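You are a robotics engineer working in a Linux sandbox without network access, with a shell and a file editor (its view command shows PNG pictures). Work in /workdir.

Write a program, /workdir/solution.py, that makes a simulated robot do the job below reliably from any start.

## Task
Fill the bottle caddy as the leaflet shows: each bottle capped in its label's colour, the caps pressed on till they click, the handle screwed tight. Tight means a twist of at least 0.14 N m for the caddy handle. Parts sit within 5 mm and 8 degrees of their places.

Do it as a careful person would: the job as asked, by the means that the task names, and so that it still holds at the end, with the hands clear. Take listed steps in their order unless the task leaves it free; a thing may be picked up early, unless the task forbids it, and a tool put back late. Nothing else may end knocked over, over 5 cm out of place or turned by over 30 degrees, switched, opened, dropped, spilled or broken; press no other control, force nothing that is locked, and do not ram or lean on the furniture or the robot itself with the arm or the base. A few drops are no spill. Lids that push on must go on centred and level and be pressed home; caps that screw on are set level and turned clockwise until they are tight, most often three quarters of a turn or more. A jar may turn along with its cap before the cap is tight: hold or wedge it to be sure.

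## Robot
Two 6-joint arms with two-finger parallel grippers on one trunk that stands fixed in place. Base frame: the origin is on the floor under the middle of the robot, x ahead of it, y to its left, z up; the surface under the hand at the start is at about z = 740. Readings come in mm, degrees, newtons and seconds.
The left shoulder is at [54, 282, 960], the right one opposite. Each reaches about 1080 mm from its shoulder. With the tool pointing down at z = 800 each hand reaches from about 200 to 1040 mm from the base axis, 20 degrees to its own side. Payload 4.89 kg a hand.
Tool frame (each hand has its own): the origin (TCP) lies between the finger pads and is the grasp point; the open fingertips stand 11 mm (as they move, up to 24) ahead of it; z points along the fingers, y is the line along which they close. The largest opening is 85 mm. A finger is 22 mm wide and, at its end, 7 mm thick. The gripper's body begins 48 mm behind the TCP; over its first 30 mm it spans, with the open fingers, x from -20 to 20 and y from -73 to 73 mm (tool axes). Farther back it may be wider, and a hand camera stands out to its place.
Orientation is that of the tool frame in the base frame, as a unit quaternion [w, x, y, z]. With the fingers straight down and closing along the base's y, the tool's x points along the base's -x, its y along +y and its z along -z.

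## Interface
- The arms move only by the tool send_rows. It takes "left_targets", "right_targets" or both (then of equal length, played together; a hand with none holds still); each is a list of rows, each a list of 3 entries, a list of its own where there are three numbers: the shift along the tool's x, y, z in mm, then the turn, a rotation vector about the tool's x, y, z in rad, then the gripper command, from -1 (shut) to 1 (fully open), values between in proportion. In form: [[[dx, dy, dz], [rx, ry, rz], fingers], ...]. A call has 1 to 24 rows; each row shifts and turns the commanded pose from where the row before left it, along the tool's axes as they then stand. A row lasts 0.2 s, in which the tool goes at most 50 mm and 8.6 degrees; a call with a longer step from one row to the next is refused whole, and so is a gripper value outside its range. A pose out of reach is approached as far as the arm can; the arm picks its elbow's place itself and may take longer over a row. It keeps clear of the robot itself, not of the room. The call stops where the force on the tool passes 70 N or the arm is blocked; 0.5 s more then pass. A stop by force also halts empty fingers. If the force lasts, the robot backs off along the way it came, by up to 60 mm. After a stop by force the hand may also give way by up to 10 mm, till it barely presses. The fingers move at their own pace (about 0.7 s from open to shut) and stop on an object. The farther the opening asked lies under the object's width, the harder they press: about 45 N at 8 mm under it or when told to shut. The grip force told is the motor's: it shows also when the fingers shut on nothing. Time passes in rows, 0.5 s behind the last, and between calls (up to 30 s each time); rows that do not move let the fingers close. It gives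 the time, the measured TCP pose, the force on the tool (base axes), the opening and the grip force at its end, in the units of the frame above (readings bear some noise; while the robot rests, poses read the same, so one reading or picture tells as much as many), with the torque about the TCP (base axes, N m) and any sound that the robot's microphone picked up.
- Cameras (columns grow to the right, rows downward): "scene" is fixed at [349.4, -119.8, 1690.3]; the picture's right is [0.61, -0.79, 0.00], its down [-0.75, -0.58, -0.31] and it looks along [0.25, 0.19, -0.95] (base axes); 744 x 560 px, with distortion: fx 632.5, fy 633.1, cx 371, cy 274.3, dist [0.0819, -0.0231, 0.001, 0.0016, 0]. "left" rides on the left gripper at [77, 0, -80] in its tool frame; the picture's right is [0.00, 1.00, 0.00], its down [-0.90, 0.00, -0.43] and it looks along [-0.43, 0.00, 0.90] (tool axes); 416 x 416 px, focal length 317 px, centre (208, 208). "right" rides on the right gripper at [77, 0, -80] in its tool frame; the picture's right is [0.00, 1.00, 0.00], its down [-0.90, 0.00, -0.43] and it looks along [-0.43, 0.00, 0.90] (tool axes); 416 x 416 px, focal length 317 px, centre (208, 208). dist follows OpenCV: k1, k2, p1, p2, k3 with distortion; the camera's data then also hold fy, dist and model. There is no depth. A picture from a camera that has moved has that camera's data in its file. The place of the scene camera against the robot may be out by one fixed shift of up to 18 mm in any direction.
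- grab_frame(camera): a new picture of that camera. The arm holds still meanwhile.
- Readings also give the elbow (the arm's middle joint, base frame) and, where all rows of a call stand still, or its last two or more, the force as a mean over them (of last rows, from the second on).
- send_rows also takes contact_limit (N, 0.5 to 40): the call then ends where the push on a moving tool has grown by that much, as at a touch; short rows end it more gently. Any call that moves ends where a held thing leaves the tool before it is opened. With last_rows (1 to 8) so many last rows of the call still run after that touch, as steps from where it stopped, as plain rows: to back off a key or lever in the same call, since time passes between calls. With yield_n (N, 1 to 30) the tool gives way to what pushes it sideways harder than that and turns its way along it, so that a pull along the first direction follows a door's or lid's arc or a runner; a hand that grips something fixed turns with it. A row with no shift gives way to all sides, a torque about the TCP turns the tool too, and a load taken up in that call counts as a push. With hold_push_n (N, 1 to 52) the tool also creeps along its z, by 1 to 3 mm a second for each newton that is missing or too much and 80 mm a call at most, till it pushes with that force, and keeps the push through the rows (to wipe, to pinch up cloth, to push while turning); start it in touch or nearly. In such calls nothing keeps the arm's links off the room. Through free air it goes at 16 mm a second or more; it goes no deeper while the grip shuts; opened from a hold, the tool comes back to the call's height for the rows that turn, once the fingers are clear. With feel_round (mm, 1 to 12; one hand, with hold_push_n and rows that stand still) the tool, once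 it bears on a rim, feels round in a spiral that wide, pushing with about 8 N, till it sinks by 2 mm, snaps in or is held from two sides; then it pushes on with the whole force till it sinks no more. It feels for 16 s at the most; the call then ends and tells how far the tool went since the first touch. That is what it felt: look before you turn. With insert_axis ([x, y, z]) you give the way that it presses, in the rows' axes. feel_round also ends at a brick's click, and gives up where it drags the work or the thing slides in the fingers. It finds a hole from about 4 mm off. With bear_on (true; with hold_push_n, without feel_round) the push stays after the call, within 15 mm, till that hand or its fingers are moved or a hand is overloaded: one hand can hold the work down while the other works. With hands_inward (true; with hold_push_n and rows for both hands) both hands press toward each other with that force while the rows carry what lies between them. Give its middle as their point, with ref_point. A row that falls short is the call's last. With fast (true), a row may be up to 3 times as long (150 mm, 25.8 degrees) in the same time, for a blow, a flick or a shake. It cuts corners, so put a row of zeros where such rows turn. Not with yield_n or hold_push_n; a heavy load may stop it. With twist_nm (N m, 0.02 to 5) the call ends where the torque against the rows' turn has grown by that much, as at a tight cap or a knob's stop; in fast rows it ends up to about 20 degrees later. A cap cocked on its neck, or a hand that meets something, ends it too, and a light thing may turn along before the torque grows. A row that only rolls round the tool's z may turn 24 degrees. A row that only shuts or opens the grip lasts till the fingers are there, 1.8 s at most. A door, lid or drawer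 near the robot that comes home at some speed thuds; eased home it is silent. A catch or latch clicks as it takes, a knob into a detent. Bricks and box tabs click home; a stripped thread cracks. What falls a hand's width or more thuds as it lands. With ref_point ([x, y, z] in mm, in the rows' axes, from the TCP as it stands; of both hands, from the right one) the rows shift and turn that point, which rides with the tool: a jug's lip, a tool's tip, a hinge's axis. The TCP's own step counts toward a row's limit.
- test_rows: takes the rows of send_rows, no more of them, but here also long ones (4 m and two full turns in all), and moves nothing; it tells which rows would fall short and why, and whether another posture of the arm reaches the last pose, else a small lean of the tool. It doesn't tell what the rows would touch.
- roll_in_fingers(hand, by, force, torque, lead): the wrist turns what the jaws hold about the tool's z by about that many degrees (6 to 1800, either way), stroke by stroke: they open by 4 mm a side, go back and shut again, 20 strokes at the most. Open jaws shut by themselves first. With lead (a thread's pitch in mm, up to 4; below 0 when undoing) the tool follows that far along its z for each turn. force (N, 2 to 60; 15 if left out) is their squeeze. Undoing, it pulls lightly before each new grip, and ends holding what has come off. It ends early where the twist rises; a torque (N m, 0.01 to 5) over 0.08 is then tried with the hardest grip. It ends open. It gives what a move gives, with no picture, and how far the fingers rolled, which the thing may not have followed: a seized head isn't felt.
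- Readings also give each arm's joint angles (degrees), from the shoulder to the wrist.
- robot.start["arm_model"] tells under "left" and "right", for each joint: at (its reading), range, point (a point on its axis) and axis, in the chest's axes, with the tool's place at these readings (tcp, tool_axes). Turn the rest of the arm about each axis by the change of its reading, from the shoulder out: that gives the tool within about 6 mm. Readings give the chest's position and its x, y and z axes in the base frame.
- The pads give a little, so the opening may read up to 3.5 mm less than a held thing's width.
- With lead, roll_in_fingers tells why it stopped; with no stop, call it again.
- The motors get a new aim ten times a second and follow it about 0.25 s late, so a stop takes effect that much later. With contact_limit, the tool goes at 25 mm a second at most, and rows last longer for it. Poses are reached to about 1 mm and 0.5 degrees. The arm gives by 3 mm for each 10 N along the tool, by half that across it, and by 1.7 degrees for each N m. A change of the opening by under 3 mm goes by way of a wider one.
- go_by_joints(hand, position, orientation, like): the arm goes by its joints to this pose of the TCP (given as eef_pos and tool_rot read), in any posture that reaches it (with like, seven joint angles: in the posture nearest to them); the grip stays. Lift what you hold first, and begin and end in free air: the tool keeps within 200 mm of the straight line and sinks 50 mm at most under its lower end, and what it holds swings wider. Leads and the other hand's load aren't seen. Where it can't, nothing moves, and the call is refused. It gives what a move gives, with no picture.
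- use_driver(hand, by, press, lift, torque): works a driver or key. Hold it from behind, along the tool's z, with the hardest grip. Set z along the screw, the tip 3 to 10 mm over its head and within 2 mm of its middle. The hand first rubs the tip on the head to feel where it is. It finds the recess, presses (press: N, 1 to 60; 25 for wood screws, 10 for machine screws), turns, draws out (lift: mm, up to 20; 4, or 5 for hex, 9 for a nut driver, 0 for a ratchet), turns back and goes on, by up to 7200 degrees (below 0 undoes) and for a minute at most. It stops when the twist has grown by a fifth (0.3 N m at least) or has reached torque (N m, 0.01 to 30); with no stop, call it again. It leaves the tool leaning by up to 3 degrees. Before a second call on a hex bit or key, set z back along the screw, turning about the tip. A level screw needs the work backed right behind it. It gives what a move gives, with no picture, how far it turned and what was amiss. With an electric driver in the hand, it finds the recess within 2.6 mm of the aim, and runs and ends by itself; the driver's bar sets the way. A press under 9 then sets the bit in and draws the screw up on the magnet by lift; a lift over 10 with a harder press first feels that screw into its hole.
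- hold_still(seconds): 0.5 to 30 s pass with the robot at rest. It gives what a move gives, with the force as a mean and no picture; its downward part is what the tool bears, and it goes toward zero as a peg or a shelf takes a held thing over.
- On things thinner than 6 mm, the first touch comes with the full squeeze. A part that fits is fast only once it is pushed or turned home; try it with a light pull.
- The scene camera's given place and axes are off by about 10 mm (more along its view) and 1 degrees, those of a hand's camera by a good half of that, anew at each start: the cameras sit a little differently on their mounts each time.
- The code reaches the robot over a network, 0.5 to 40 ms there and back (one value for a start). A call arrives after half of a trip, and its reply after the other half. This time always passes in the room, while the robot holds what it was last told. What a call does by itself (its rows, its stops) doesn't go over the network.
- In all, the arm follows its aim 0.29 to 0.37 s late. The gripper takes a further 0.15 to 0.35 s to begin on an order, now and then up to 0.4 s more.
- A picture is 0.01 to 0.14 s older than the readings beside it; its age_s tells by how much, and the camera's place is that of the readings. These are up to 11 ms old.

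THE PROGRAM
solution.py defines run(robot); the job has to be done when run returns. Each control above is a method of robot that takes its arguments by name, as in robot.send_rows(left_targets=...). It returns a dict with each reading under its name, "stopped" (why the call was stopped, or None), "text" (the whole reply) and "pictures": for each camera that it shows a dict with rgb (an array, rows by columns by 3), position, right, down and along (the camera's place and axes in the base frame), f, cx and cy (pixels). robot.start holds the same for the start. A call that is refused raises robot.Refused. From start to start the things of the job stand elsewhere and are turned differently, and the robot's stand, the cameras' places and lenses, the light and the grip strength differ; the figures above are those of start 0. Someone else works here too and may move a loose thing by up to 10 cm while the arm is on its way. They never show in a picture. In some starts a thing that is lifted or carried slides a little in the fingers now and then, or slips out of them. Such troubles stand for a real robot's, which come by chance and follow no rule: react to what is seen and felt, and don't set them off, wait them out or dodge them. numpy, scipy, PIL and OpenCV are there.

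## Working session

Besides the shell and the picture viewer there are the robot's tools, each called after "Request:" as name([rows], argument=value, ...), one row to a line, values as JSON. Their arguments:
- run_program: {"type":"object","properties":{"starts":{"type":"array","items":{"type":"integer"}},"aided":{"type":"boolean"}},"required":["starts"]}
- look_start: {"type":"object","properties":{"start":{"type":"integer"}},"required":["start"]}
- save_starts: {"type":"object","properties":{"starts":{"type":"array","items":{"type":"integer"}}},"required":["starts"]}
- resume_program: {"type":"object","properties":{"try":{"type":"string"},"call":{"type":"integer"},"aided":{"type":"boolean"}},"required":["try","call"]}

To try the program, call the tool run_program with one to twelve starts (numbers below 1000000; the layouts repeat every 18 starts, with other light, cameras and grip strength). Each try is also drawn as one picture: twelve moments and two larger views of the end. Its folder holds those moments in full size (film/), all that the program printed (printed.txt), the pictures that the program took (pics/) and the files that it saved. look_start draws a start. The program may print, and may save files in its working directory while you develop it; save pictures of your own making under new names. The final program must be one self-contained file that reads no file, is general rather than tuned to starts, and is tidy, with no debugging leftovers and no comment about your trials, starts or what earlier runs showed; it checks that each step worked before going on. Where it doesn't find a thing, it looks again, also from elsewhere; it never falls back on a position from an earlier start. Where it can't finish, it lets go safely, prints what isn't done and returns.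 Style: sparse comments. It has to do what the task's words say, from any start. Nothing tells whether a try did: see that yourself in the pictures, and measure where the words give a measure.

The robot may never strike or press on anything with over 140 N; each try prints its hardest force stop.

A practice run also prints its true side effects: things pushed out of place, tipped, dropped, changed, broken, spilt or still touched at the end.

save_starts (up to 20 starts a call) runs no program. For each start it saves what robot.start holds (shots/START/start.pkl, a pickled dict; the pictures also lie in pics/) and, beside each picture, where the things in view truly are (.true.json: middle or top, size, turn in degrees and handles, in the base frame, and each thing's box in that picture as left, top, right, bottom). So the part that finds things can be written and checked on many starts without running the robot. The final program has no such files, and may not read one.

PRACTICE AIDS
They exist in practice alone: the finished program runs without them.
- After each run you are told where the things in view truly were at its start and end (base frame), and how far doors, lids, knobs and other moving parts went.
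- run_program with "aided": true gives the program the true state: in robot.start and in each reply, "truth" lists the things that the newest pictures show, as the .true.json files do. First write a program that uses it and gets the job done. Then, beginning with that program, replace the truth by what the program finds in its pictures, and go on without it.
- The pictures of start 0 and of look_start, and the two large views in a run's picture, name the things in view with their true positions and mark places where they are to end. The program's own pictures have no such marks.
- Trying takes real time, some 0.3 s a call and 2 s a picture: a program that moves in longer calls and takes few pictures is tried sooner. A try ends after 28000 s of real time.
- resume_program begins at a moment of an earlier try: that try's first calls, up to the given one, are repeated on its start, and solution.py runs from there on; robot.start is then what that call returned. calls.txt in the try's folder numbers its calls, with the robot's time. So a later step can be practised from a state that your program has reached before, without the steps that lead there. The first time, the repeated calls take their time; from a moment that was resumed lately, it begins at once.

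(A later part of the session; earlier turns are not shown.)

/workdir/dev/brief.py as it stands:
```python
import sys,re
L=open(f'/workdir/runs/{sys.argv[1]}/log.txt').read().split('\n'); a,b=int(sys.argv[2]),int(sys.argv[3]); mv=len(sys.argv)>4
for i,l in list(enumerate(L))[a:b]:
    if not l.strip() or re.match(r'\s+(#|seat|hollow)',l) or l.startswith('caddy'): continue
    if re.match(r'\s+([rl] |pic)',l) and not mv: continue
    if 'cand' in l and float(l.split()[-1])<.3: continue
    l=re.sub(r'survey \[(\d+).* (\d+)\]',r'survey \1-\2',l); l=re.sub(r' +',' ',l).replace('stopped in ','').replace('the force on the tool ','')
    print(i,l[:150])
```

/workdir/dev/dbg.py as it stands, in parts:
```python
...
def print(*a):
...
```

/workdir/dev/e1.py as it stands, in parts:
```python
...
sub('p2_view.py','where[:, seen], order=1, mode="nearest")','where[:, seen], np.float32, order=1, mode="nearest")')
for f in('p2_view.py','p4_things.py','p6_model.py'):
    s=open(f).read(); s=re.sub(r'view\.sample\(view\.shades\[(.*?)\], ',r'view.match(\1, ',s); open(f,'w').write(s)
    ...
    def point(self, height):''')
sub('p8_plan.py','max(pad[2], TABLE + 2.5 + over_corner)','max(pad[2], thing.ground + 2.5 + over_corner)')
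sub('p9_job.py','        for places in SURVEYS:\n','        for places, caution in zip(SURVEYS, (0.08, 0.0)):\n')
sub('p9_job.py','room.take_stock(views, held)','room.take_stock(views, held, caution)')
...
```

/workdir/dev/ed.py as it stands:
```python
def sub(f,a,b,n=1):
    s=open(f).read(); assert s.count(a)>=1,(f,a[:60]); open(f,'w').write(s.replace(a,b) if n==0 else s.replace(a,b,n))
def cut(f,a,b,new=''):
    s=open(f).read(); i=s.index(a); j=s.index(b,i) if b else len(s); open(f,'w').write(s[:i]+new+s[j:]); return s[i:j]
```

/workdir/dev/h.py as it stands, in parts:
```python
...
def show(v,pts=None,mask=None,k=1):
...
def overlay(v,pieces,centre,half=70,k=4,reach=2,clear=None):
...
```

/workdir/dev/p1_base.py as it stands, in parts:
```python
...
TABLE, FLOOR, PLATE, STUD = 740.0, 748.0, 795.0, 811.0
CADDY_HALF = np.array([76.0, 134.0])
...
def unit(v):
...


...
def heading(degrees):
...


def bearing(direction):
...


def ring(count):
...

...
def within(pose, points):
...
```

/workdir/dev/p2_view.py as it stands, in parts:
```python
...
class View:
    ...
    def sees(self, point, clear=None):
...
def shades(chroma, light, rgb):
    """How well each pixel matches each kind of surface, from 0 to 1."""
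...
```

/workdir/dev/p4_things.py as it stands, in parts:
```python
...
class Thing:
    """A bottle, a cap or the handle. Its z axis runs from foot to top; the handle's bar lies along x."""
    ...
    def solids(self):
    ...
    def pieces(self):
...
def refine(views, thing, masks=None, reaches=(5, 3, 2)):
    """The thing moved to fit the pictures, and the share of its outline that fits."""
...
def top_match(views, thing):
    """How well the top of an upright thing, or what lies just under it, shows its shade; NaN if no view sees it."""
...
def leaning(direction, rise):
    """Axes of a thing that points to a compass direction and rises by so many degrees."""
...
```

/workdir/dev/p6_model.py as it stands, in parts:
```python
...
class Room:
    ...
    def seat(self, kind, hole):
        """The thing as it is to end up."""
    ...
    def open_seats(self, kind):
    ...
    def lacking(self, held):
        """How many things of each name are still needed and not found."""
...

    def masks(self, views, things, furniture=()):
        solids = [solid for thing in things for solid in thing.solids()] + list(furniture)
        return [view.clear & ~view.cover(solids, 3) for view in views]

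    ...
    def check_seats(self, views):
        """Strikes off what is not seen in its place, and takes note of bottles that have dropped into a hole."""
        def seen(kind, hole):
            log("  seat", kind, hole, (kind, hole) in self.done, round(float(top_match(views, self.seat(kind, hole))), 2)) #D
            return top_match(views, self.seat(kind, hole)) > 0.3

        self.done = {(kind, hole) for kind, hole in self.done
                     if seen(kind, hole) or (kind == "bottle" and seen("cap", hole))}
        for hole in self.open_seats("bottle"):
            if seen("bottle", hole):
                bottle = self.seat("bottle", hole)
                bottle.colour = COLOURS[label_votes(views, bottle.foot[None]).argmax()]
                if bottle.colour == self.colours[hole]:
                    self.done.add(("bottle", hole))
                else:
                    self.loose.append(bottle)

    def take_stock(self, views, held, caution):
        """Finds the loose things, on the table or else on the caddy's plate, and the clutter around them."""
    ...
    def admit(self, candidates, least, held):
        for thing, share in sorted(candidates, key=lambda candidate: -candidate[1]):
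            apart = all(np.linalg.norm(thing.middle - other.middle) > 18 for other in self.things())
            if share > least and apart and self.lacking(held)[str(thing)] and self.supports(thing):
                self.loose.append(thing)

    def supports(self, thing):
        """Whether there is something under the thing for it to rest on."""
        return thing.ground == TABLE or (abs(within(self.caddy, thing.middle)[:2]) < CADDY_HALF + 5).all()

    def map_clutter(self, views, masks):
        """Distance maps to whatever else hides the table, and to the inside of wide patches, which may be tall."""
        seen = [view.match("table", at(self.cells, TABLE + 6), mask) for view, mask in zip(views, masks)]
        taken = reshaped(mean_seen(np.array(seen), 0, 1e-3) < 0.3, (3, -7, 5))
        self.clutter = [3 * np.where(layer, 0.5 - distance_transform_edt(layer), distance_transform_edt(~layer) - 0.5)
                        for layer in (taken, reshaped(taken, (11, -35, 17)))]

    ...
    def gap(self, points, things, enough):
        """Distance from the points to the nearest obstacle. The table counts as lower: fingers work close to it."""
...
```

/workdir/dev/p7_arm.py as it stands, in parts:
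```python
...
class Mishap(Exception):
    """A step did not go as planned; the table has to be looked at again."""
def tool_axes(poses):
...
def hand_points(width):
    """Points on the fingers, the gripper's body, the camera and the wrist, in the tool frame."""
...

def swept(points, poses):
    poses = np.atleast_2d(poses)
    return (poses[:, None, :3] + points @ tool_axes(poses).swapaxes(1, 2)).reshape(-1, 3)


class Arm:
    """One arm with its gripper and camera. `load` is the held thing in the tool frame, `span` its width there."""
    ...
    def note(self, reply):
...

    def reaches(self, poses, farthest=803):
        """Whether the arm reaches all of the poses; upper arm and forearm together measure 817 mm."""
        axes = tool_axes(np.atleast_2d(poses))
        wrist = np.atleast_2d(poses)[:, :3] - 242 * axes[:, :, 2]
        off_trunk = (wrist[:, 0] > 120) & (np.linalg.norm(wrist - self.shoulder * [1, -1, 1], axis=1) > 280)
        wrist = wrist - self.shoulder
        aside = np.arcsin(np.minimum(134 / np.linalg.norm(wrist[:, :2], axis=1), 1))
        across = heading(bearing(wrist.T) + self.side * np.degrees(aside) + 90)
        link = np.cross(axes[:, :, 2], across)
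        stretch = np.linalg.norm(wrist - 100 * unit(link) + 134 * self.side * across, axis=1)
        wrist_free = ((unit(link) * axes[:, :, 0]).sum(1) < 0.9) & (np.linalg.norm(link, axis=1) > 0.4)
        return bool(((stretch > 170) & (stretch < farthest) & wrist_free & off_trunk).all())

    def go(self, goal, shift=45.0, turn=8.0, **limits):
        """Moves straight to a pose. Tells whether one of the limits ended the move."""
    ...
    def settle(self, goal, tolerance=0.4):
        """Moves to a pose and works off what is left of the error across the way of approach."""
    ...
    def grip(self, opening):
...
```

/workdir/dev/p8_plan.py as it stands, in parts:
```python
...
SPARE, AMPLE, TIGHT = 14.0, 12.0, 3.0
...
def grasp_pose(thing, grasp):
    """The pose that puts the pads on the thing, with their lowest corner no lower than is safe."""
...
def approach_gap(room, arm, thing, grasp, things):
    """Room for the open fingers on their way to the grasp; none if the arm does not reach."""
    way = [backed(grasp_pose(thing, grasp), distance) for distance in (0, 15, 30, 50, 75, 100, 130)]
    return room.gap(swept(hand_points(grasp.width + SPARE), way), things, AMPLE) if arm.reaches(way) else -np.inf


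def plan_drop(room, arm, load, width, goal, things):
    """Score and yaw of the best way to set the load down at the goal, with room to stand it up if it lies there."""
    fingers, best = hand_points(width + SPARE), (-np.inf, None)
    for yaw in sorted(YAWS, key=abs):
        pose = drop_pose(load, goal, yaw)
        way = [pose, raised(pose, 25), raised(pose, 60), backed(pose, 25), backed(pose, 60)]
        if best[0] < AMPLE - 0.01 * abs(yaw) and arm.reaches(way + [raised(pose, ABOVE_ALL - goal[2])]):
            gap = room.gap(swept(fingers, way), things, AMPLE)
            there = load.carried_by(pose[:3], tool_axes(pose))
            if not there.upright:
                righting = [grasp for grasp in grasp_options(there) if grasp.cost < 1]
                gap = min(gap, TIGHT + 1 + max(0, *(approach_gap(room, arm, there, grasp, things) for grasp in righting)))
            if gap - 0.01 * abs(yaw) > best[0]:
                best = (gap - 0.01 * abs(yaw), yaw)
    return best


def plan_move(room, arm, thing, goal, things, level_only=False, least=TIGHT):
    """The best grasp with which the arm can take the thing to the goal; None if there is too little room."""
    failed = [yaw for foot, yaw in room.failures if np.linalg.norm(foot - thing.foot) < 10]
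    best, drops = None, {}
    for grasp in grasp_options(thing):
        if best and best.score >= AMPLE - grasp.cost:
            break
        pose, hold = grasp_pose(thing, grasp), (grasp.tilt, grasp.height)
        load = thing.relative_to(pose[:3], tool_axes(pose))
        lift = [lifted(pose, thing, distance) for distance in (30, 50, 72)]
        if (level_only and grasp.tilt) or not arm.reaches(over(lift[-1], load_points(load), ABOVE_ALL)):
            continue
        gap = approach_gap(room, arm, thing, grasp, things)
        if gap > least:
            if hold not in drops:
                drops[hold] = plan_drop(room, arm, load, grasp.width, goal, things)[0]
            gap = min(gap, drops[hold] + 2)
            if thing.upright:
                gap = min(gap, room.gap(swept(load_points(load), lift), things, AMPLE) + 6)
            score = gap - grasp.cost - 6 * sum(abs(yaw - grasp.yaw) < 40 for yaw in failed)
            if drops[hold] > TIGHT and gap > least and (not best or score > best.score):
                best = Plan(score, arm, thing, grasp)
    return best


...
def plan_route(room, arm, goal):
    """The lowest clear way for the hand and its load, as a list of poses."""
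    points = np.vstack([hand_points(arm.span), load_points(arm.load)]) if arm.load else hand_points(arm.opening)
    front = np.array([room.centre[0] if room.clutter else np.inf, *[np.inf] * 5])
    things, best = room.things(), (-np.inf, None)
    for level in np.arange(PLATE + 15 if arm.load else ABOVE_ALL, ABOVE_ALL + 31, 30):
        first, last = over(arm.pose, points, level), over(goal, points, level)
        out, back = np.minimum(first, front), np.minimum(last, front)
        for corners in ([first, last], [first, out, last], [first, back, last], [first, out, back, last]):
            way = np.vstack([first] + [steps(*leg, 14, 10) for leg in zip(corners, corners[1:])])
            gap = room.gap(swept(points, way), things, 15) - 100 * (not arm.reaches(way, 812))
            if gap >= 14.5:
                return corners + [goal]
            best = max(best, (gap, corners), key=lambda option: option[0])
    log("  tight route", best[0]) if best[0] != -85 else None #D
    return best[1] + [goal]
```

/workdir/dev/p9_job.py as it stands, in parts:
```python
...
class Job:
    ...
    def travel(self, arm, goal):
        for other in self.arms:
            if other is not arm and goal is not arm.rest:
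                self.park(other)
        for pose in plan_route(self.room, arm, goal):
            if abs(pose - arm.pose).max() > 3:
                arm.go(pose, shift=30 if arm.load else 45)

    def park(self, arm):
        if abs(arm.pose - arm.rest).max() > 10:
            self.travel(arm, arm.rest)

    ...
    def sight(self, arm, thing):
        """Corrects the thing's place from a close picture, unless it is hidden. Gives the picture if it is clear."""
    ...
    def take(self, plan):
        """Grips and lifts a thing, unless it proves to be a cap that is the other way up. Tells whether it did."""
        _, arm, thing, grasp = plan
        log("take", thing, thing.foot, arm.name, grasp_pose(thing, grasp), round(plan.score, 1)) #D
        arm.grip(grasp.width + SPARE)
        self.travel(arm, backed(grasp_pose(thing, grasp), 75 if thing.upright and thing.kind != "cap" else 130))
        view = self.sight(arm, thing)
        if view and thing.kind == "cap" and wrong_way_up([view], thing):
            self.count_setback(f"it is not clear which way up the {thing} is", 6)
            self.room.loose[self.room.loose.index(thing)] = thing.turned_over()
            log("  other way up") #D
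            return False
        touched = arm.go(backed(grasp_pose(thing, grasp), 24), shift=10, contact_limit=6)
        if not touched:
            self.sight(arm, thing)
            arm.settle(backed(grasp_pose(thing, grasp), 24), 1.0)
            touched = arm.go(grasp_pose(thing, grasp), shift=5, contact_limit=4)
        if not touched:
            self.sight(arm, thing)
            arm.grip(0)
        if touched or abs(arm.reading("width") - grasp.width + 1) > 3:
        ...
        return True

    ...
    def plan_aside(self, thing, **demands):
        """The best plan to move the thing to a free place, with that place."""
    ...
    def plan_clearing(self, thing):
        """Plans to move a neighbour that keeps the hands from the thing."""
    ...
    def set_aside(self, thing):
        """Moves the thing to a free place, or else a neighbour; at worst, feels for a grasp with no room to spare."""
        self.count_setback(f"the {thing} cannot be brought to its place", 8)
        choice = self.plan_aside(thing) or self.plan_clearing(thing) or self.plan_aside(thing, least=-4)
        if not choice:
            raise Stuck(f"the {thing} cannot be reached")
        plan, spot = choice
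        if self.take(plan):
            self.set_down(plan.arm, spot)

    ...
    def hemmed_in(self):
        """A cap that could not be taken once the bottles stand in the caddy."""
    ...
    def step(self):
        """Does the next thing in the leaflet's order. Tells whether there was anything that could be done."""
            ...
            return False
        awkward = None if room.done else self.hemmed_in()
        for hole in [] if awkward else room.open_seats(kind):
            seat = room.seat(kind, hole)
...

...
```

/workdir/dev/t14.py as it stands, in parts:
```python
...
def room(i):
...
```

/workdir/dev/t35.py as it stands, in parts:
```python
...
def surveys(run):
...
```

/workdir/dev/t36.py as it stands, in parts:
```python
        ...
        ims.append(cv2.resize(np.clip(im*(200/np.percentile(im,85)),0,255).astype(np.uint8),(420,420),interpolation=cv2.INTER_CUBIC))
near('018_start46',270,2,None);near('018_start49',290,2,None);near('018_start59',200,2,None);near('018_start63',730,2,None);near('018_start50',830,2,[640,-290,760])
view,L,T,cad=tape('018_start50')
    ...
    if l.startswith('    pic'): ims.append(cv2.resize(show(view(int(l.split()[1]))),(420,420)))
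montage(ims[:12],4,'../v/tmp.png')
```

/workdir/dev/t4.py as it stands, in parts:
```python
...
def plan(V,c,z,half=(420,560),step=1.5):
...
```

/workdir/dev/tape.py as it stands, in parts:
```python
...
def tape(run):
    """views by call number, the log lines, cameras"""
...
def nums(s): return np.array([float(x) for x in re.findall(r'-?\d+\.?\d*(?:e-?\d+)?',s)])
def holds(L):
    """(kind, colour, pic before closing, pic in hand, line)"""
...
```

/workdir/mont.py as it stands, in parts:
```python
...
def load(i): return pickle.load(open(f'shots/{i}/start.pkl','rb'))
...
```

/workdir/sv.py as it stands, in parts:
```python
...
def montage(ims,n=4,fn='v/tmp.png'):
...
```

```bash
cd /workdir/dev; ls ../runs/018_start50/film | tr '\n' ' '; python3 brief.py 018_start50 743 830 m | grep -v seen | cut -c1-70 | awk 'NR<32 || NR>62'; cat > t37.py <<'E'
from tape import *
view,L,T,cad=tape('018_start50'); ims=[]
for l in L[689:830]:
    if l.startswith('    pic'):
        v=view(int(l.split()[1]))
        if v.sees(np.array([600,-260,760.])) or v.sees(np.array([690,-295,760.])): im=show(v,[[558.8,-238.9,z] for z in range(740,866,10)]); cv2.putText(im,str(v.k),(5,400),0,1,(255,0,0),2); ims.append(im)
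montage(ims,4,'../v/tmp.png')
E
python3 t37.py
```

```text
00_0s.png 01_43s.png 02_100s.png 03_145s.png 04_231s.png 05_318s.png 06_493s.png 07_685s.png 08_862s.png 09_1020s.png 10_1283s.png 11_1454s.png 743 take red cap [ 682.3 -140.8 758. ] right [ 671.2 -137.8 766.7 -15.
744  r 701.0 [ 401. -419.9 1130. -0.3 -0.2 -0.3] F [-0.2, 0.4, -0.1] T
745  l 704.9 [ 400.9 421.1 1132.6 0. -0.2 0. ] F [0.9, 1.0, 0.7] T [-0
747  r 707.6 [ 581.4 -117.3 923.4 -15.2 -44.7 0. ] F [0.4, -0.4, -0.2]
748  r 708.7 [ 583.9 -112.3 858.5 -15.2 -45.3 0.1] F [-0.1, -0.8, -1.4
749  pic 491
751  r 713.7 [ 654.9 -131.7 783.5 -14.7 -45.2 0.2] F [0.0, -1.3, 0.7] 
752  pic 493
754  r 714.7 [ 657.1 -134. 783.2 -14.7 -44.7 -0.5] F [0.4, -0.4, 0.0] 
755  r 716.4 [ 673.9 -139. 767. -15.1 -45.2 0.1] F [-0.1, 0.5, 0.1] T 
756  pic 496
758  r 718.0 [ 673.8 -139.1 767. -15.1 -45.2 0.1] F [0.0, -0.1, 0.3] T
759  r 719.9 [ 673.4 -140.1 839.4 -15.1 -45.2 0.1] F [-0.2, 0.4, 0.1] 
761  r 724.0 [528.9 -26.5 840.8 0.1 44.9 0.3] F [-0.1, 0.1, 0.1] T [0.
762  r 727.0 [528. -26.6 787.1 0. 44.9 -0.2] F [-0.5, -0.1, -0.4] T [0
763  r 727.9 [527.9 -26.8 781.5 0. 44.9 -0.2] F [-1.5, -0.9, 0.1] T [0
764  r 730.6 [527. -27.2 764.8 0. 44.8 0.4] F [-0.6, -0.6, 1.2] T [-0.
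765  r 731.9 [527. -27.2 764.8 0. 44.8 0.4] F [0.5, -0.2, 0.5] T [0.01
766  r 733.6 [569.1 -27.5 807.2 0. 44.8 0.4] F [-0.1, -0.3, -0.6] T [0
767 take red cap [518. -27.1 754. ] right [490.6 -27. 766.7 -0.2 -45. 
768  r 736.0 [567.3 -26.5 924.5 0.1 44.8 0.5] F [0.5, -0.3, -0.3] T [0
769  r 739.2 [401.2 -27.5 920.1 0.2 -45.3 -0.1] F [0.2, -0.2, 0.2] T [
770  r 740.3 [398.3 -26.8 858.7 -0.3 -45.2 -0.3] F [-0.8, 0.2, 0.4] T 
771  pic 508
774  r 746.5 [475.3 -20.4 784.2 -0.3 -44.7 -0.1] F [0.6, 0.3, 0.0] T [
775  pic 510
777  r 747.5 [477.8 -22. 784.4 -0.2 -45.2 0.2] F [-0.5, -0.4, 0.4] T [
778  r 749.2 [494.9 -20.7 765.2 -0.4 -44.7 0.3] F [-0.5, 0.5, -1.0] T 
779  pic 513
781  r 751.4 [494.9 -20.8 765.3 -0.4 -44.7 0.3] F [-0.1, -0.3, 0.5] T 
782  r 753.3 [494.2 -19.8 837.5 -0.4 -44.7 0.3] F [-0.6, 0.5, -0.1] T 
818  r 797.3 [737.8 51.3 882.7 0. 0. 0. ] F [0.8, 1.0, -0.6] T [-0.03,
819  r 799.3 [738.2 52.6 882.5 0. -0.2 0. ] F [-1.0, 1.3, -0.7] T [-0.
820  r 800.8 [738.1 52.7 882.5 0. -0.2 0. ] F [0.1, -0.1, 0.0] T [0.01
821  r 802.4 [737.5 51.1 941.5 0. -0.2 0. ] F [0.6, 0.1, 0.1] T [0.04,
822  pic 549
823  placed 1.0
824 take handle [ 558.8 -238.9 740. ] right [ 558.8 -238.9 873.8 12.1 
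825  r 803.9 [737.5 51.1 941.4 0. -0.2 0. ] F [-0.2, 0.5, -0.6] T [-0.
826  r 806.1 [ 563. -237.7 951.3 12.2 0.1 0. ] F [-0.2, 0.2, 0.2] T [0
827  r 807.0 [ 558.1 -238.1 948.7 12.2 0.4 -0.1] F [0.6, -0.4, 0.3] T 
828  pic 553
```

View /workdir/v/tmp.png

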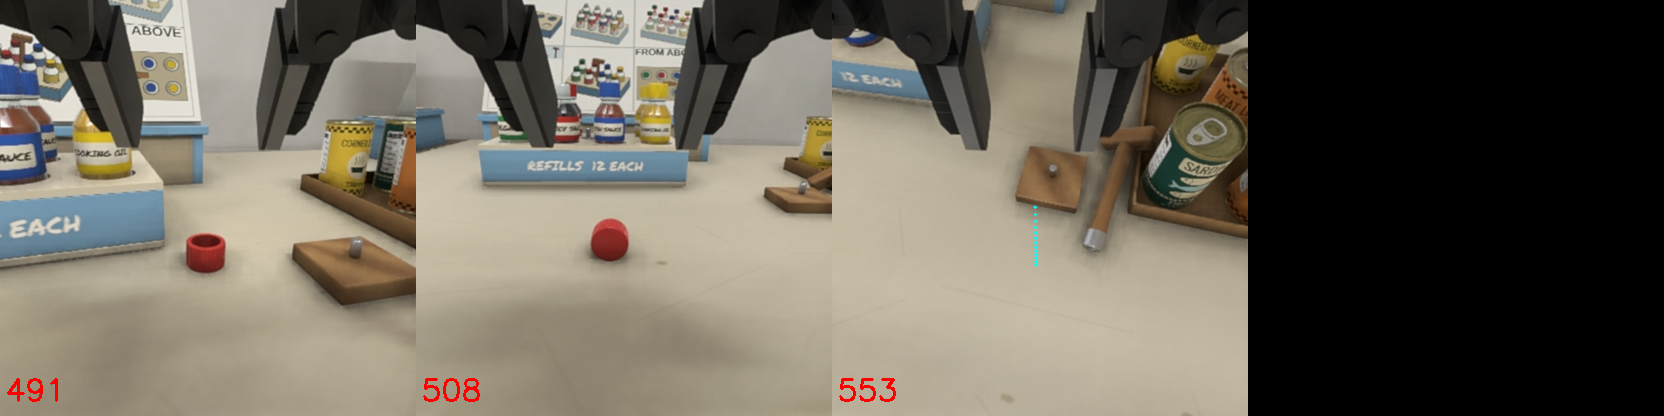

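```bash
cd /workdir/dev; cat > fk.py <<'E'
from tape import *
def fk(start,hand,angles):
    m=start['arm_model'][hand]; P=np.array(m['point'],float); A=np.array(m['axis'],float); tcp=np.array(m['tcp'],float)
    for j in range(len(P)):
        R=Rotation.from_rotvec(np.radians(angles[j]-m['at'][j])*A[j]).as_matrix(); c=P[j].copy()
        P[j+1:]=(P[j+1:]-c)@R.T+c; A[j+1:]=A[j+1:]@R.T; tcp=R@(tcp-c)+c
    o=np.array(start['chest position']); return P+o,A,tcp+o
if __name__=='__main__':
    T=pickle.load(open('/workdir/runs/018_start50/tape.pkl','rb')); s=T[0][2]
    print({k:np.array(v).round(2).tolist() for k,v in s['arm_model']['right'].items()})
    for k in range(486,509):
        if T[k][0]=='send_rows':
            r=T[k][2]; P,A,tcp=fk(s,'right',r['right_joint angles']); print(k,r['clock'],np.array(r['right_joint angles']).round(),tcp.round(),'|',*P[3:].round(),np.array(r['right_elbow']).round())
E
python3 fk.py
```

```text
Traceback (most recent call last):
  File "/workdir/dev/fk.py", line 10, in <module>
    print({k:np.array(v).round(2).tolist() for k,v in s['arm_model']['right'].items()})
             ~~~~~~~~~~~~~~~~~^^^
numpy._core._exceptions._UFuncOutputCastingError: Cannot cast ufunc 'multiply' output from dtype('float64') to dtype('bool') with casting rule 'same_kind'
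```

View /workdir/runs/018_start50/film.png

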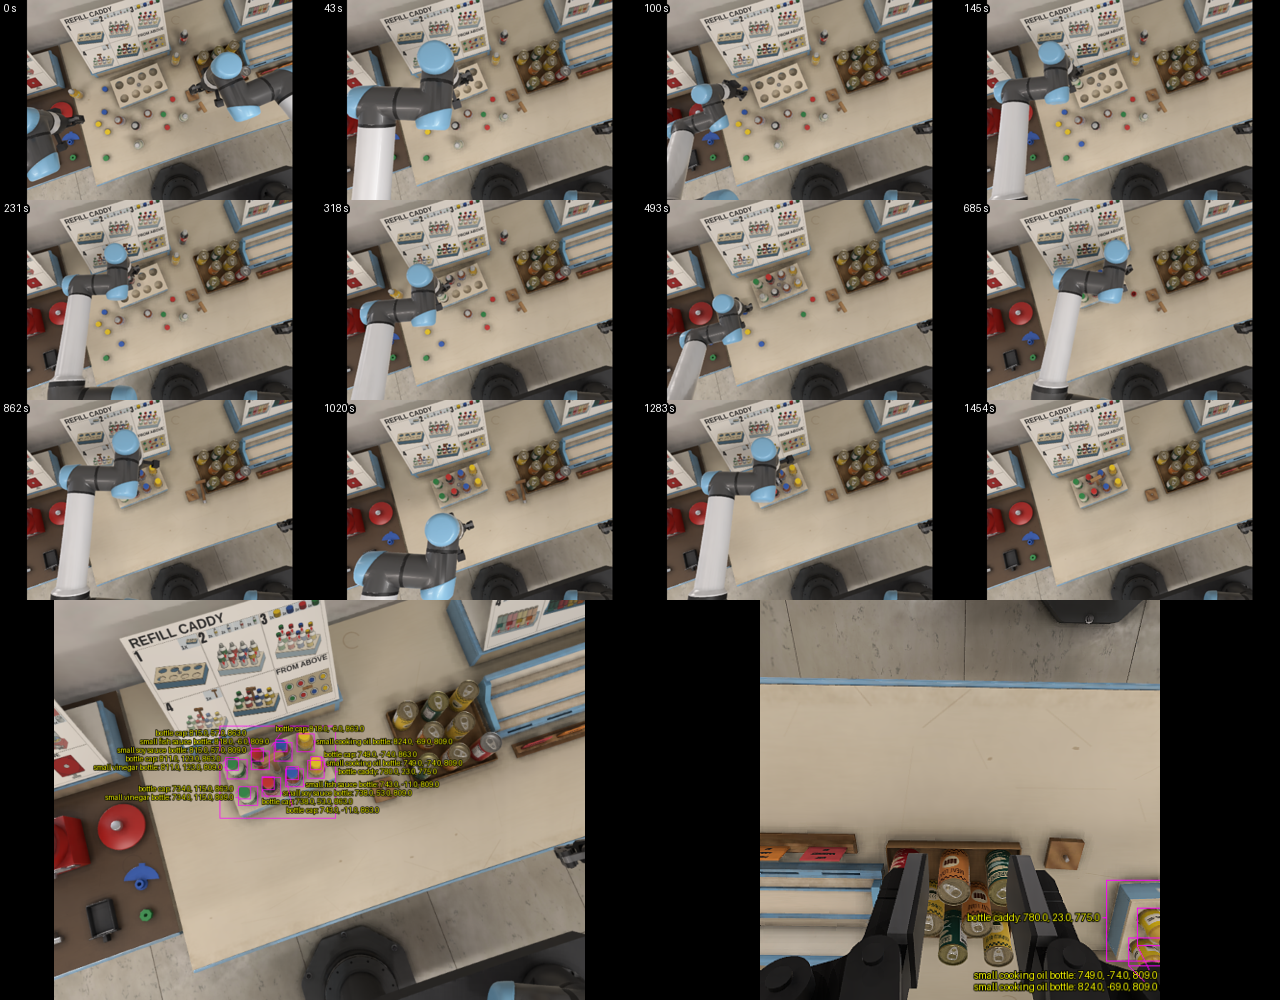

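```bash
cd /workdir/dev; sed -i "s/print({k:np.array(v).round(2).tolist() for k,v in s\['arm_model'\]\['right'\].items()})/print(s['arm_model']['right'])/" fk.py; python3 fk.py
```

```text
{'at': [4.64, 13.76, 0.0, 94.43, 108.19, 90.0, 4.64], 'range': [[-170.0, 170.0], [-95.0, 112.0], [0.0, 0.0], [2.0, 164.0], [-66.0, 273.0], [-170.0, 170.0], [-175.0, 175.0]], 'point': [[60.0, -420.0, 0.0], [48.8, -282.5, 0.0], [48.8, -282.5, 0.0], [160.2, -404.8, 412.8], [531.4, -374.7, 290.4], [521.1, -248.2, 290.4], [620.8, -240.1, 190.4]], 'axis': [[0.0, 0.0, 1.0], [-0.0809, 0.9967, 0.0], [0.0, 0.0, 0.0], [-0.0809, 0.9967, 0.0], [0.0809, -0.9967, 0.0], [-0.9967, -0.0809, 0.0], [0.0, 0.0, -1.0]], 'slides': [False, False, False, False, False, False, False], 'tcp': [620.8, -240.1, 48.3], 'tool_axes': [[-1.0, 0.0, 0.0], [0.0, 1.0, 0.0], [0.0, 0.0, -1.0]]}
487 701.0 [-23. -25.   0. 111.  87.  90. -23.] [ 401. -420. 1130.] | [-101. -344. 1346.] [ 259. -496. 1371.] [ 308. -379. 1371.] [ 401. -419. 1272.] [-104. -345. 1348.]
488 704.9 [-23. -25.   0. 111.  87.  90. -23.] [ 401. -420. 1130.] | [-101. -344. 1346.] [ 259. -496. 1371.] [ 308. -379. 1371.] [ 401. -419. 1272.] [-104. -345. 1348.]
489 707.6 [ 29.  23.   0. 121. 179. 119.  34.] [ 582. -117.  924.] | [ 201. -335. 1352.] [ 406. -223. 1038.] [ 346. -112. 1038.] [ 485.  -91. 1025.] [ 199. -337. 1349.]
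490 708.7 [ 29.  32.   0. 121. 189. 120.  34.] [ 584. -112.  859.] | [ 254. -304. 1320.] [ 409. -218.  970.] [ 347. -107.  970.] [487. -86. 959.] [ 255. -306. 1322.]
492 713.7 [ 23.  46.   0. 113. 197. 116.  29.] [ 655. -132.  783.] | [ 336. -293. 1257.] [ 467. -236.  892.] [ 417. -120.  892.] [ 557. -106.  883.] [ 334. -294. 1258.]
494 714.7 [ 23.  46.   0. 113. 196. 116.  29.] [ 657. -134.  783.] | [ 336. -294. 1257.] [ 470. -237.  893.] [ 420. -120.  893.] [ 561. -107.  884.] [ 337. -294. 1257.]
495 716.4 [ 22.  49.   0. 110. 198. 115.  28.] [ 674. -139.  767.] | [ 353. -294. 1240.] [ 483. -242.  874.] [ 435. -124.  874.] [ 576. -113.  867.] [ 352. -294. 1244.]
497 718.0 [ 22.  49.   0. 110. 198. 115.  28.] [ 674. -140.  766.] | [ 354. -294. 1240.] [ 483. -242.  874.] [ 435. -125.  874.] [ 576. -114.  866.] [ 352. -294. 1244.]
498 719.9 [ 22.  39.   0. 112. 190. 115.  28.] [ 673. -140.  839.] | [ 306. -313. 1290.] [ 482. -243.  947.] [ 435. -125.  947.] [ 576. -114.  939.] [ 307. -311. 1294.]
499 724.0 [21. 47.  0. 68. 73. 75. 15.] [529. -26. 841.] | [ 348. -300. 1249.] [ 677. -172. 1080.] [ 631.  -54. 1081.] [629. -27. 942.] [ 351. -306. 1249.]
500 727.0 [21. 51.  0. 70. 78. 75. 15.] [528. -27. 787.] | [ 364. -293. 1229.] [ 677. -171. 1027.] [ 631.  -53. 1027.] [628. -26. 888.] [ 362. -294. 1228.]
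501 727.9 [21. 51.  0. 70. 79. 75. 15.] [527. -27. 781.] | [ 366. -293. 1226.] [ 677. -171. 1021.] [ 630.  -53. 1021.] [628. -26. 882.] [ 366. -292. 1227.]
502 730.6 [21. 52.  0. 71. 81. 75. 15.] [527. -28. 764.] | [ 371. -292. 1220.] [ 675. -174. 1003.] [ 629.  -56. 1004.] [627. -29. 865.] [ 370. -292. 1224.]
503 731.9 [21. 52.  0. 71. 81. 75. 15.] [527. -28. 764.] | [ 371. -292. 1220.] [ 675. -174. 1003.] [ 629.  -56. 1004.] [627. -29. 865.] [ 370. -292. 1224.]
504 733.6 [20. 54.  0. 61. 72. 76. 14.] [569. -27. 807.] | [ 380. -296. 1211.] [ 714. -173. 1047.] [ 670.  -54. 1047.] [669. -28. 908.] [ 379. -296. 1211.]
505 736.0 [20. 48.  0. 54. 59. 76. 15.] [567. -26. 924.] | [ 353. -305. 1245.] [ 713. -172. 1164.] [ 669.  -53. 1164.] [ 667.  -27. 1025.] [ 354. -305. 1248.]
506 739.2 [ 48.  16.   0. 132. 182. 122.  38.] [401. -28. 920.] | [ 133. -328. 1369.] [ 269. -174. 1035.] [ 174.  -90. 1035.] [ 300.  -28. 1020.] [ 130. -327. 1371.]
507 740.3 [ 49.  26.   0. 134. 193. 123.  39.] [399. -27. 859.] | [ 177. -275. 1342.] [ 267. -172.  975.] [172. -88. 975.] [298. -26. 959.] [ 177. -275. 1343.]
```

```bash
cd /workdir/dev; grep -A90 "red cap slipped" ../runs/017_start52/log.txt | grep "cand red cap"; python3 brief.py 018_start46 595 920 | grep -v "cap \[\|handle" | cut -c1-130; cat > t37.py <<'E'
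from tape import *
view,L,T,cad=tape('018_start46'); ims=[]
for i,l in enumerate(L):
    if 'not where it was' in l and len(ims)<3:
        k=[int(x.split()[1]) for x in L[:i] if x.startswith('    pic')][-1]; v=view(k)
        tk=[x for x in L[:i] if x.startswith('take')][-1]; foot=nums(tk)[:3]
        c=[x for x in L[:i] if 'cand green bottle' in x and np.linalg.norm(nums(x)[:3]-foot)<1][-1]; ax=nums(c)[3:6]
        t=Thing('bottle','green',foot,leaning(bearing(ax),np.degrees(np.arcsin(ax[2]))))
        ims.append(cv2.resize(show(v,np.vstack(t.solids())[::2]),(560,560))); ims.append(overlay(v,t.pieces(),t.middle,140,2,7))
        ims.append(cv2.resize(np.dstack([v.shades['grey'],v.shades['green'],v.shades['table']])[::-1,::-1],(560,560)))
montage(ims,3,'../v/tmp.png')
E
python3 t37.py
```

```text
  cand red cap [647.2 133.4 740. ] [0. 0. 1.] 0.93
  cand red cap [ 625.  -276.7  740. ] [0. 0. 1.] 0.75
598 ## Looking again: the green bottle slipped out of the fingers.
600 ## Looking again: the left arm stopped: row 1 (left hand): the held thing left the tool; the commanded pose is now the measure
640  cand yellow bottle [ 754.5 -229.2 740. ] [0. 0. 1.] 0.65
641  cand red bottle [ 680.6 -128.6 740. ] [0. 0. 1.] 0.64
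643  cand green bottle [420.3 -10.2 761. ] [-0.9 -0.5 0. ] 0.56
644  cand green bottle [420.7 -9.9 761. ] [-0.9 -0.5 0. ] 0.47
645  cand green bottle [421.3 -12.4 781. ] [-0.9 -0.5 -0.2] 0.38
672 survey 334-361 lacking {}
673 take red bottle [ 680.6 -128.6 740. ] right [ 680.6 -128.6 871.7 0. 0. 0. ] 12.0
677  seen [0.4 0.5 0. ] 0.59 0.0 True
680  seen [-0.4 -0.1 0. ] 0.7 0.0 True
684  seen [ 0.4 -0.1 0. ] 0.62 0.0 True
687 ## Looking again: the red bottle slipped out of the fingers.
731  cand yellow bottle [ 754.7 -228.9 740. ] [0. 0. 1.] 0.70
732  cand red bottle [ 682.2 -126.9 740. ] [0. 0. 1.] 0.61
736  cand green bottle [420.5 -10.4 761. ] [-0.9 -0.5 0. ] 0.56
737  cand green bottle [422.2 -8.8 761. ] [-0.9 -0.5 -0. ] 0.46
738  cand green bottle [419. -7.8 781. ] [-0.8 -0.5 -0.2] 0.41
763 survey 375-403 lacking {}
764 take red bottle [ 682.2 -126.9 740. ] right [ 682.2 -126.9 871.7 0. 0. 0. ] 12.0
770  seen [-0.1 0.3 0. ] 0.62 0.0 True
774  seen [0.3 0.1 0. ] 0.75 0.0 True
778  seen [-0.2 -0.1 0. ] 0.61 0.0 True
796  placed 1.0
797 take yellow bottle [ 754.7 -228.9 740. ] right [ 754.7 -228.9 871.7 0. 0. 0. ] 12.0
800  seen [-0.1 -0.1 0. ] 0.78 0.0 True
803  seen [0.1 0.4 0. ] 0.86 0.0 True
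807  seen [0.1 0.1 0. ] 0.75 0.0 True
824  placed 1.0
825 take green bottle [420.5 -10.4 761. ] left [350.7 -48.3 772.8 28.5 -39.7 0. ] 12.0
831  seen [1.7 1.2 0. ] 0.37 0.1 True
834  seen [ 3.2 -6.9 0. ] 0.16 -4.0 True
835 ## Looking again: the green bottle is not where it was.
879  cand green bottle [420.5 -10.1 761. ] [-0.9 -0.5 0. ] 0.56
880  cand green bottle [420.6 -10.1 761. ] [-0.9 -0.5 0. ] 0.54
881  cand green bottle [421.5 -9.8 781. ] [-0.9 -0.5 -0.2] 0.42
906 survey 461-489 lacking {}
907 take green bottle [420.5 -10.1 761. ] left [351. -48.5 772.5 28.9 -39.9 0. ] 12.0
912  seen [2.7 0.8 0. ] 0.35 -0.4 True
915  seen [ -5.7 -10.8 0. ] 0.13 -2.2 True
916 ## Looking again: the green bottle is not where it was.
```

View /workdir/v/tmp.png

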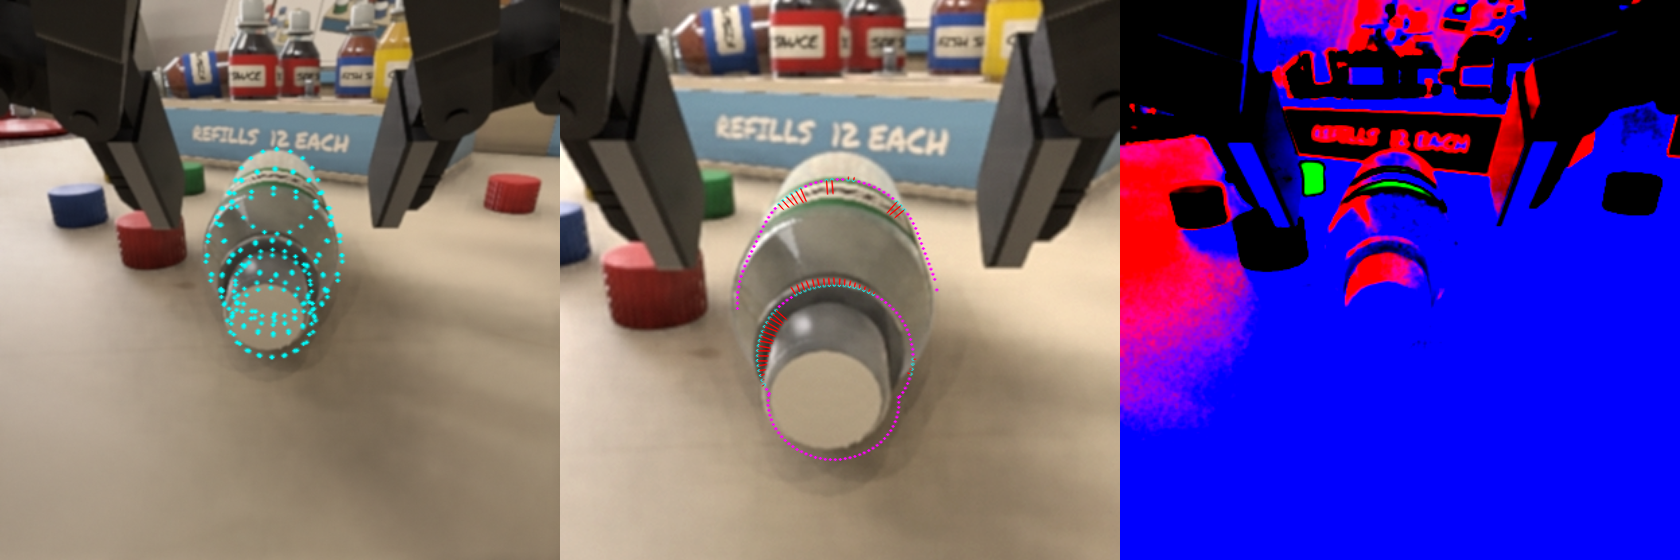

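```bash
cd /workdir/dev; mkdir -p old018; cp p*.py old018/; cat > e2.py <<'E'
from ed import *
# wrist links
sub('p7_arm.py','''def swept(points, poses):''','''# Points on the housings of the wrist's first two joints: x outward along the first axis, y along the second.
WRIST_POINTS = np.vstack([48 * ring(14)[:, [2, 0, 1]] + [x, 0, 0] for x in range(-50, 191, 20)]
                         + [48 * ring(14)[:, [0, 2, 1]] + [0, y, 0] for y in range(40, 141, 20)])


def swept(points, poses):''')
cut('p7_arm.py','    def reaches(','    def go(','''    def wrist(self, poses):
        """For each pose, where the axes of the wrist's first two joints meet, and the two axes."""
        poses = np.atleast_2d(poses)
        along = tool_axes(poses)[:, :, 2]
        centre = poses[:, :3] - 242 * along
        offset = centre - self.shoulder
        aside = np.arcsin(np.minimum(134 / np.linalg.norm(offset[:, :2], axis=1), 1))
        across = heading(bearing(offset.T) + self.side * np.degrees(aside) + 90)
        link = unit(np.cross(along, across))
        return centre - 100 * link, self.side * across, link

    def reaches(self, poses, farthest=803):
        """Whether the arm reaches all of the poses; upper arm and forearm together measure 817 mm."""
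        axes = tool_axes(np.atleast_2d(poses))
        corner, outward, link = self.wrist(poses)
        centre = corner + 100 * link
        off_trunk = (centre[:, 0] > 120) & (np.linalg.norm(centre - self.shoulder * [1, -1, 1], axis=1) > 280)
        stretch = np.linalg.norm(corner + 134 * outward - self.shoulder, axis=1)
        wrist_free = ((link * axes[:, :, 0]).sum(1) < 0.9) & (abs((outward * axes[:, :, 2]).sum(1)) < 0.916)
        return bool(((stretch > 170) & (stretch < farthest) & wrist_free & off_trunk).all())

    def sweep(self, points, poses):
        """Where the points of the hand and those of the wrist are in all of the poses."""
        corner, outward, link = self.wrist(poses)
        housings = corner[:, None] + WRIST_POINTS @ np.stack([outward, link, np.cross(outward, link)], 1)
        return np.vstack([swept(points, poses), housings.reshape(-1, 3)])

''')
sub('p8_plan.py','room.gap(swept(hand_points(grasp.width + SPARE), way), things, AMPLE) if arm.reaches(way) else -np.inf',
 'room.gap(arm.sweep(hand_points(grasp.width + SPARE), way), things, AMPLE) if arm.reaches(way) else -np.inf')
sub('p8_plan.py','room.gap(swept(fingers, way)','room.gap(arm.sweep(fingers, way)')
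sub('p8_plan.py','room.gap(swept(points, way)','room.gap(arm.sweep(points, way)')
sub('p8_plan.py','for distance in (30, 50, 72)]','for distance in ((72,) if room.holds(thing) else (30, 50, 72))]')
# room
sub('p6_model.py','''        def seen(kind, hole):''','''        def seen(kind, hole, least=0.3):''')
sub('p6_model.py','self.seat(kind, hole)) > 0.3\n','self.seat(kind, hole)) > least\n')
sub('p6_model.py','if seen("bottle", hole):','if seen("bottle", hole, 0.7):')
cut('p6_model.py','    def supports(','    def map_clutter(')
sub('p6_model.py','''            if share > least and apart and self.lacking(held)[str(thing)] and self.supports(thing):''',
'''            supported = thing.ground == TABLE or self.holds(thing)
            if share > least and apart and supported and self.lacking(held)[str(thing)]:''')
sub('p6_model.py','''    def masks(self, views''','''    def holds(self, thing):
        """Whether the thing is on or in the caddy."""
        return (abs(within(self.caddy, thing.middle)[:2]) < CADDY_HALF + 3).all()

    def unseat_beside(self, thing):
        """Counts the uncapped bottles that stand close to the thing as loose again."""
        for hole in self.open_seats("cap"):
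            bottle = self.seat("bottle", hole)
            if ("bottle", hole) in self.done and np.linalg.norm((bottle.foot - thing.middle)[:2]) < 60:
                self.done.remove(("bottle", hole))
                self.loose.append(bottle)

    def masks(self, views''')
# job
cut('p9_job.py','        for pose in plan_route(','    def park(','''        for pose in plan_route(self.room, arm, goal):
            limits = {"contact_limit": 8} if pose is goal else {}
            if abs(pose - arm.pose).max() > 3 and arm.go(pose, shift=30 if arm.load else 45, **limits):
                raise Mishap(f"the {arm.name} hand met something on its way down")

''')
sub('p9_job.py','''        if not touched:
            self.sight(arm, thing)
            arm.settle(''','''        if not touched:
            if thing.upright:
                self.sight(arm, thing)
            arm.settle(''')
sub('p9_job.py','''        if not touched:
            self.sight(arm, thing)
            arm.grip(0)''','''        if not touched:
            if thing.upright:
                self.sight(arm, thing)
            arm.grip(0)''')
sub('p9_job.py','''        choice = self.plan_aside(thing) or self.plan_clearing(thing) or self.plan_aside(thing, least=-4)
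''','''        choice = self.plan_aside(thing)
        if not choice and self.room.holds(thing):
            self.room.unseat_beside(thing)
        choice = choice or self.plan_clearing(thing) or self.plan_aside(thing, least=-4)
''')
sub('p9_job.py','''        awkward = None if room.done else self.hemmed_in()
''','''        awkward = next(filter(room.holds, room.loose), None) or (None if room.done else self.hemmed_in())
''')
E
python3 e2.py; grep -n "return corners\|return best\[1\]" p8_plan.py
cat > t38.py <<'E'
from fk import *
import types
T=pickle.load(open('/workdir/runs/018_start50/tape.pkl','rb')); s=T[0][2]; err=[]
for hand in('left','right'):
    a=Arm(types.SimpleNamespace(start=s),hand)
    for n,kw,r in T:
        if n=='send_rows':
            a.note(r); c,o,l=a.wrist(a.pose); P,A,tcp=fk(s,hand,r[hand+'_joint angles']); err.append([np.linalg.norm(c-P[5]),np.linalg.norm(c+127*o-P[4])])
print(np.max(err,0),np.mean(err,0))
E
python3 t38.py
```

```text
154:                return corners + [goal]
157:    return best[1] + [goal]
[1.58 1.58] [0.53 0.53]
```

```bash
cd /workdir/dev; cat > t39.py <<'E'
from t35 import *
import types
def job_for(run,r):
    T=pickle.load(open(f'/workdir/runs/{run}/tape.pkl','rb')); j=Job(types.SimpleNamespace(start=T[0][2])); j.room=r
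    for a in j.arms: a.pose=a.rest.copy(); a.axes=tool_axes(a.pose)
    def take(plan): print('   take',plan.thing,plan.thing.foot,plan.arm.name,grasp_pose(plan.thing,plan.grasp),round(plan.score,1),plan.grasp.height); return False
    j.take=take; return j
for a in sys.argv[1:]:
    run,n=a.split(':'); r,V=list(surveys(run))[int(n)]
    h.VERB[0]=0; r.take_stock(V,[],0.08 if len(V)<26 else 0); print(a,len(V),len(r.done),dict(r.lacking([])),[(str(t),t.foot,t.axes[:,2]) for t in r.loose if not t.upright or r.holds(t)])
    j=job_for(run,r); t=time.time()
    try:
        if run.endswith('50'): j.set_aside([t for t in r.loose if not t.upright][0])
        else: j.step()
    except Stuck as e: print('   stuck',e)
    print('   ',round(time.time()-t,1),'s',len(r.done))
E
export OMP_NUM_THREADS=1; (timeout 570 python3 t39.py 018_start46:2 018_start49:1 018_start63:1 018_start63:2 > o1/a.txt 2>&1 &) ; timeout 570 python3 t39.py 018_start50:2 018_start50:4 018_start59:1 018_start46:6 > o1/b.txt 2>&1; sleep 15; cat o1/a.txt o1/b.txt
```

```text
018_start46:2 14 2 {} [('blue bottle', array([613.31, 108.49, 816.  ]), array([-0.28,  0.96,  0.02]))]
   take blue bottle [613.31 108.49 816.  ] left [590.89 184.45 829.23 106.44  38.62   0.  ] 12.0 70
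    4.7 s 2
018_start49:1 14 5 {} [('red bottle', array([647.77,  22.21, 816.  ]), array([ 0.97,  0.24, -0.01]))]
   take green bottle [671.58  73.9  748.  ] right [669.26  73.9  880.95   0.    -8.     0.  ] 10.4 108
    2.2 s 2
018_start63:1 40 0 {'red cap': 1} [('handle', array([ 484.63, -222.53,  748.6 ]), array([-0.42, -0.91, -0.01]))]
   take green bottle [465.63 129.47 740.  ] left [465.63 129.47 871.65   0.     0.     0.  ] 12.0 108
    1.0 s 0
018_start63:2 14 5 {} [('red bottle', array([486.41,  44.5 , 761.  ]), array([-0.75,  0.66, -0.  ])), ('handle', array([ 484.46, -222.1 ,  748.6 ]), array([-0.42, -0.91,  0.  ]))]
   take blue bottle [447.06  -7.19 740.  ] left [447.06  -7.19 871.65   0.     0.     0.  ] 12.0 108
    0.0 s 5
018_start50:2 14 13 {} [('red cap', array([ 682.28, -140.78,  758.  ]), array([-0., -0., -1.]))]
   take red cap [ 682.28 -140.78  758.  ] left [ 671.22 -137.81  766.68  -15.    -45.      0.  ] 10.9 9
    6.0 s 13
018_start50:4 30 16 {} [('handle', array([ 581.6 , -284.01,  748.6 ]), array([ 0.98, -0.15,  0.12]))]
   take handle [ 581.6  -284.01  748.6 ] right [ 593.32 -285.74  767.47   -8.42   -6.97    0.  ] -2.9 14
    17.0 s 16
018_start59:1 14 0 {'green bottle': 1} []
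   take green bottle [800.24 227.91 740.  ] left [800.24 227.91 871.65   0.     0.     0.  ] 12.0 108
    0.1 s 0
018_start46:6 14 4 {} [('green bottle', array([420.51, -10.42, 761.  ]), array([-0.88, -0.48,  0.01])), ('blue bottle', array([609.59, 107.53, 836.  ]), array([-0.21,  0.95, -0.24]))]
   take blue bottle [609.59 107.53 836.  ] left [591.9  185.38 827.51 -77.2  -54.17   0.  ] 12.0 70
    4.5 s 4
```

```bash
cd /workdir/dev; grep -n "survey\|cand red cap\|hollow red" ../runs/018_start63/log.txt | sed 's/survey \[.*\]/survey/' | cut -c1-100 | head -30; grep -h "^survey" ../runs/018_start*/log.txt | sed 's/\[.*\]//' | sort | uniq -c; cat > t37.py <<'E'
from t35 import *
r,V=list(surveys('018_start63'))[1]; t=Thing('cap','red',np.array([858.5,-199.5,740.])); ims=[]
V=sorted([v for v in V if v.sees(t.middle)],key=lambda v:np.linalg.norm(v.origin-t.foot))
for v in V[:12]: ims.append(overlay(v,t.pieces(),t.middle,35,4)); print(v.k,round(np.linalg.norm(v.origin-t.foot)),round(refine([v],t)[1],2),np.round(top_match([v],t),2),end=' | ')
montage(ims,6,'../v/tmp.png')
E
python3 t37.py
```

```text
87:  hollow red cap [462.  211.7 740. ] 0.93 0.03 0.25
88:  hollow red cap [ 857.3 -199.4  740. ] 0.47 0.11 0.25
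96:   cand red cap [462.  211.7 740. ] [0. 0. 1.] 0.93
97:   cand red cap [ 857.3 -199.4  740. ] [0. 0. 1.] 0.47
98:   cand red cap [637.5 466.2 740. ] [0. 0. 1.] 0.16
115:survey lacking {'blue bottle': 1, 'red cap': 1}
181:  hollow red cap [462.  211.7 740. ] 0.94 0.03 0.25
189:   cand red cap [462.  211.7 740. ] [0. 0. 1.] 0.94
190:   cand red cap [ 857.6 -199.7  740. ] [0. 0. 1.] 0.41
203:survey lacking {'red cap': 1}
421:  hollow red cap [461.8 211.4 740. ] 0.93 0.03 0.25
422:  hollow red cap [ 856.2 -199.5  740. ] 0.62 0.04 0.25
423:  hollow red cap [941.5 612.3 740. ] 0.5 0.0 0.25
431:   cand red cap [461.8 211.4 740. ] [0. 0. 1.] 0.93
432:   cand red cap [ 856.2 -199.5  740. ] [0. 0. 1.] 0.62
433:   cand red cap [941.5 612.3 740. ] [0. 0. 1.] 0.50
446:survey lacking {}
783:   cand red cap [857.8 603.8 740. ] [0. 0. 1.] 0.15
795:  hollow red cap [587.9 112.  809. ] 0.69 0.25 0.21
796:  cand red cap [604.1 104.  809. ] [-0.9  0.4 -0. ] 0.69
798:survey lacking {}
      1 survey  lacking {'blue bottle': 1, 'red cap': 1}
      4 survey  lacking {'green bottle': 1}
      2 survey  lacking {'handle': 1}
      1 survey  lacking {'red cap': 1}
      1 survey  lacking {'yellow bottle': 1}
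     35 survey  lacking {}
62 457 1.0 1.0 | 64 486 0.41 0.45 | 48 498 0.92 1.0 | 11 540 0.0 nan | 17 557 0.0 0.0 | 45 560 0.21 0.0 | 50 582 1.0 1.0 | 58 591 0.29 0.0 | 3 635 0.91 1.0 | 14 636 0.5 nan | 25 693 0.0 0.0 | 52 707 1.0 1.0 | 
```

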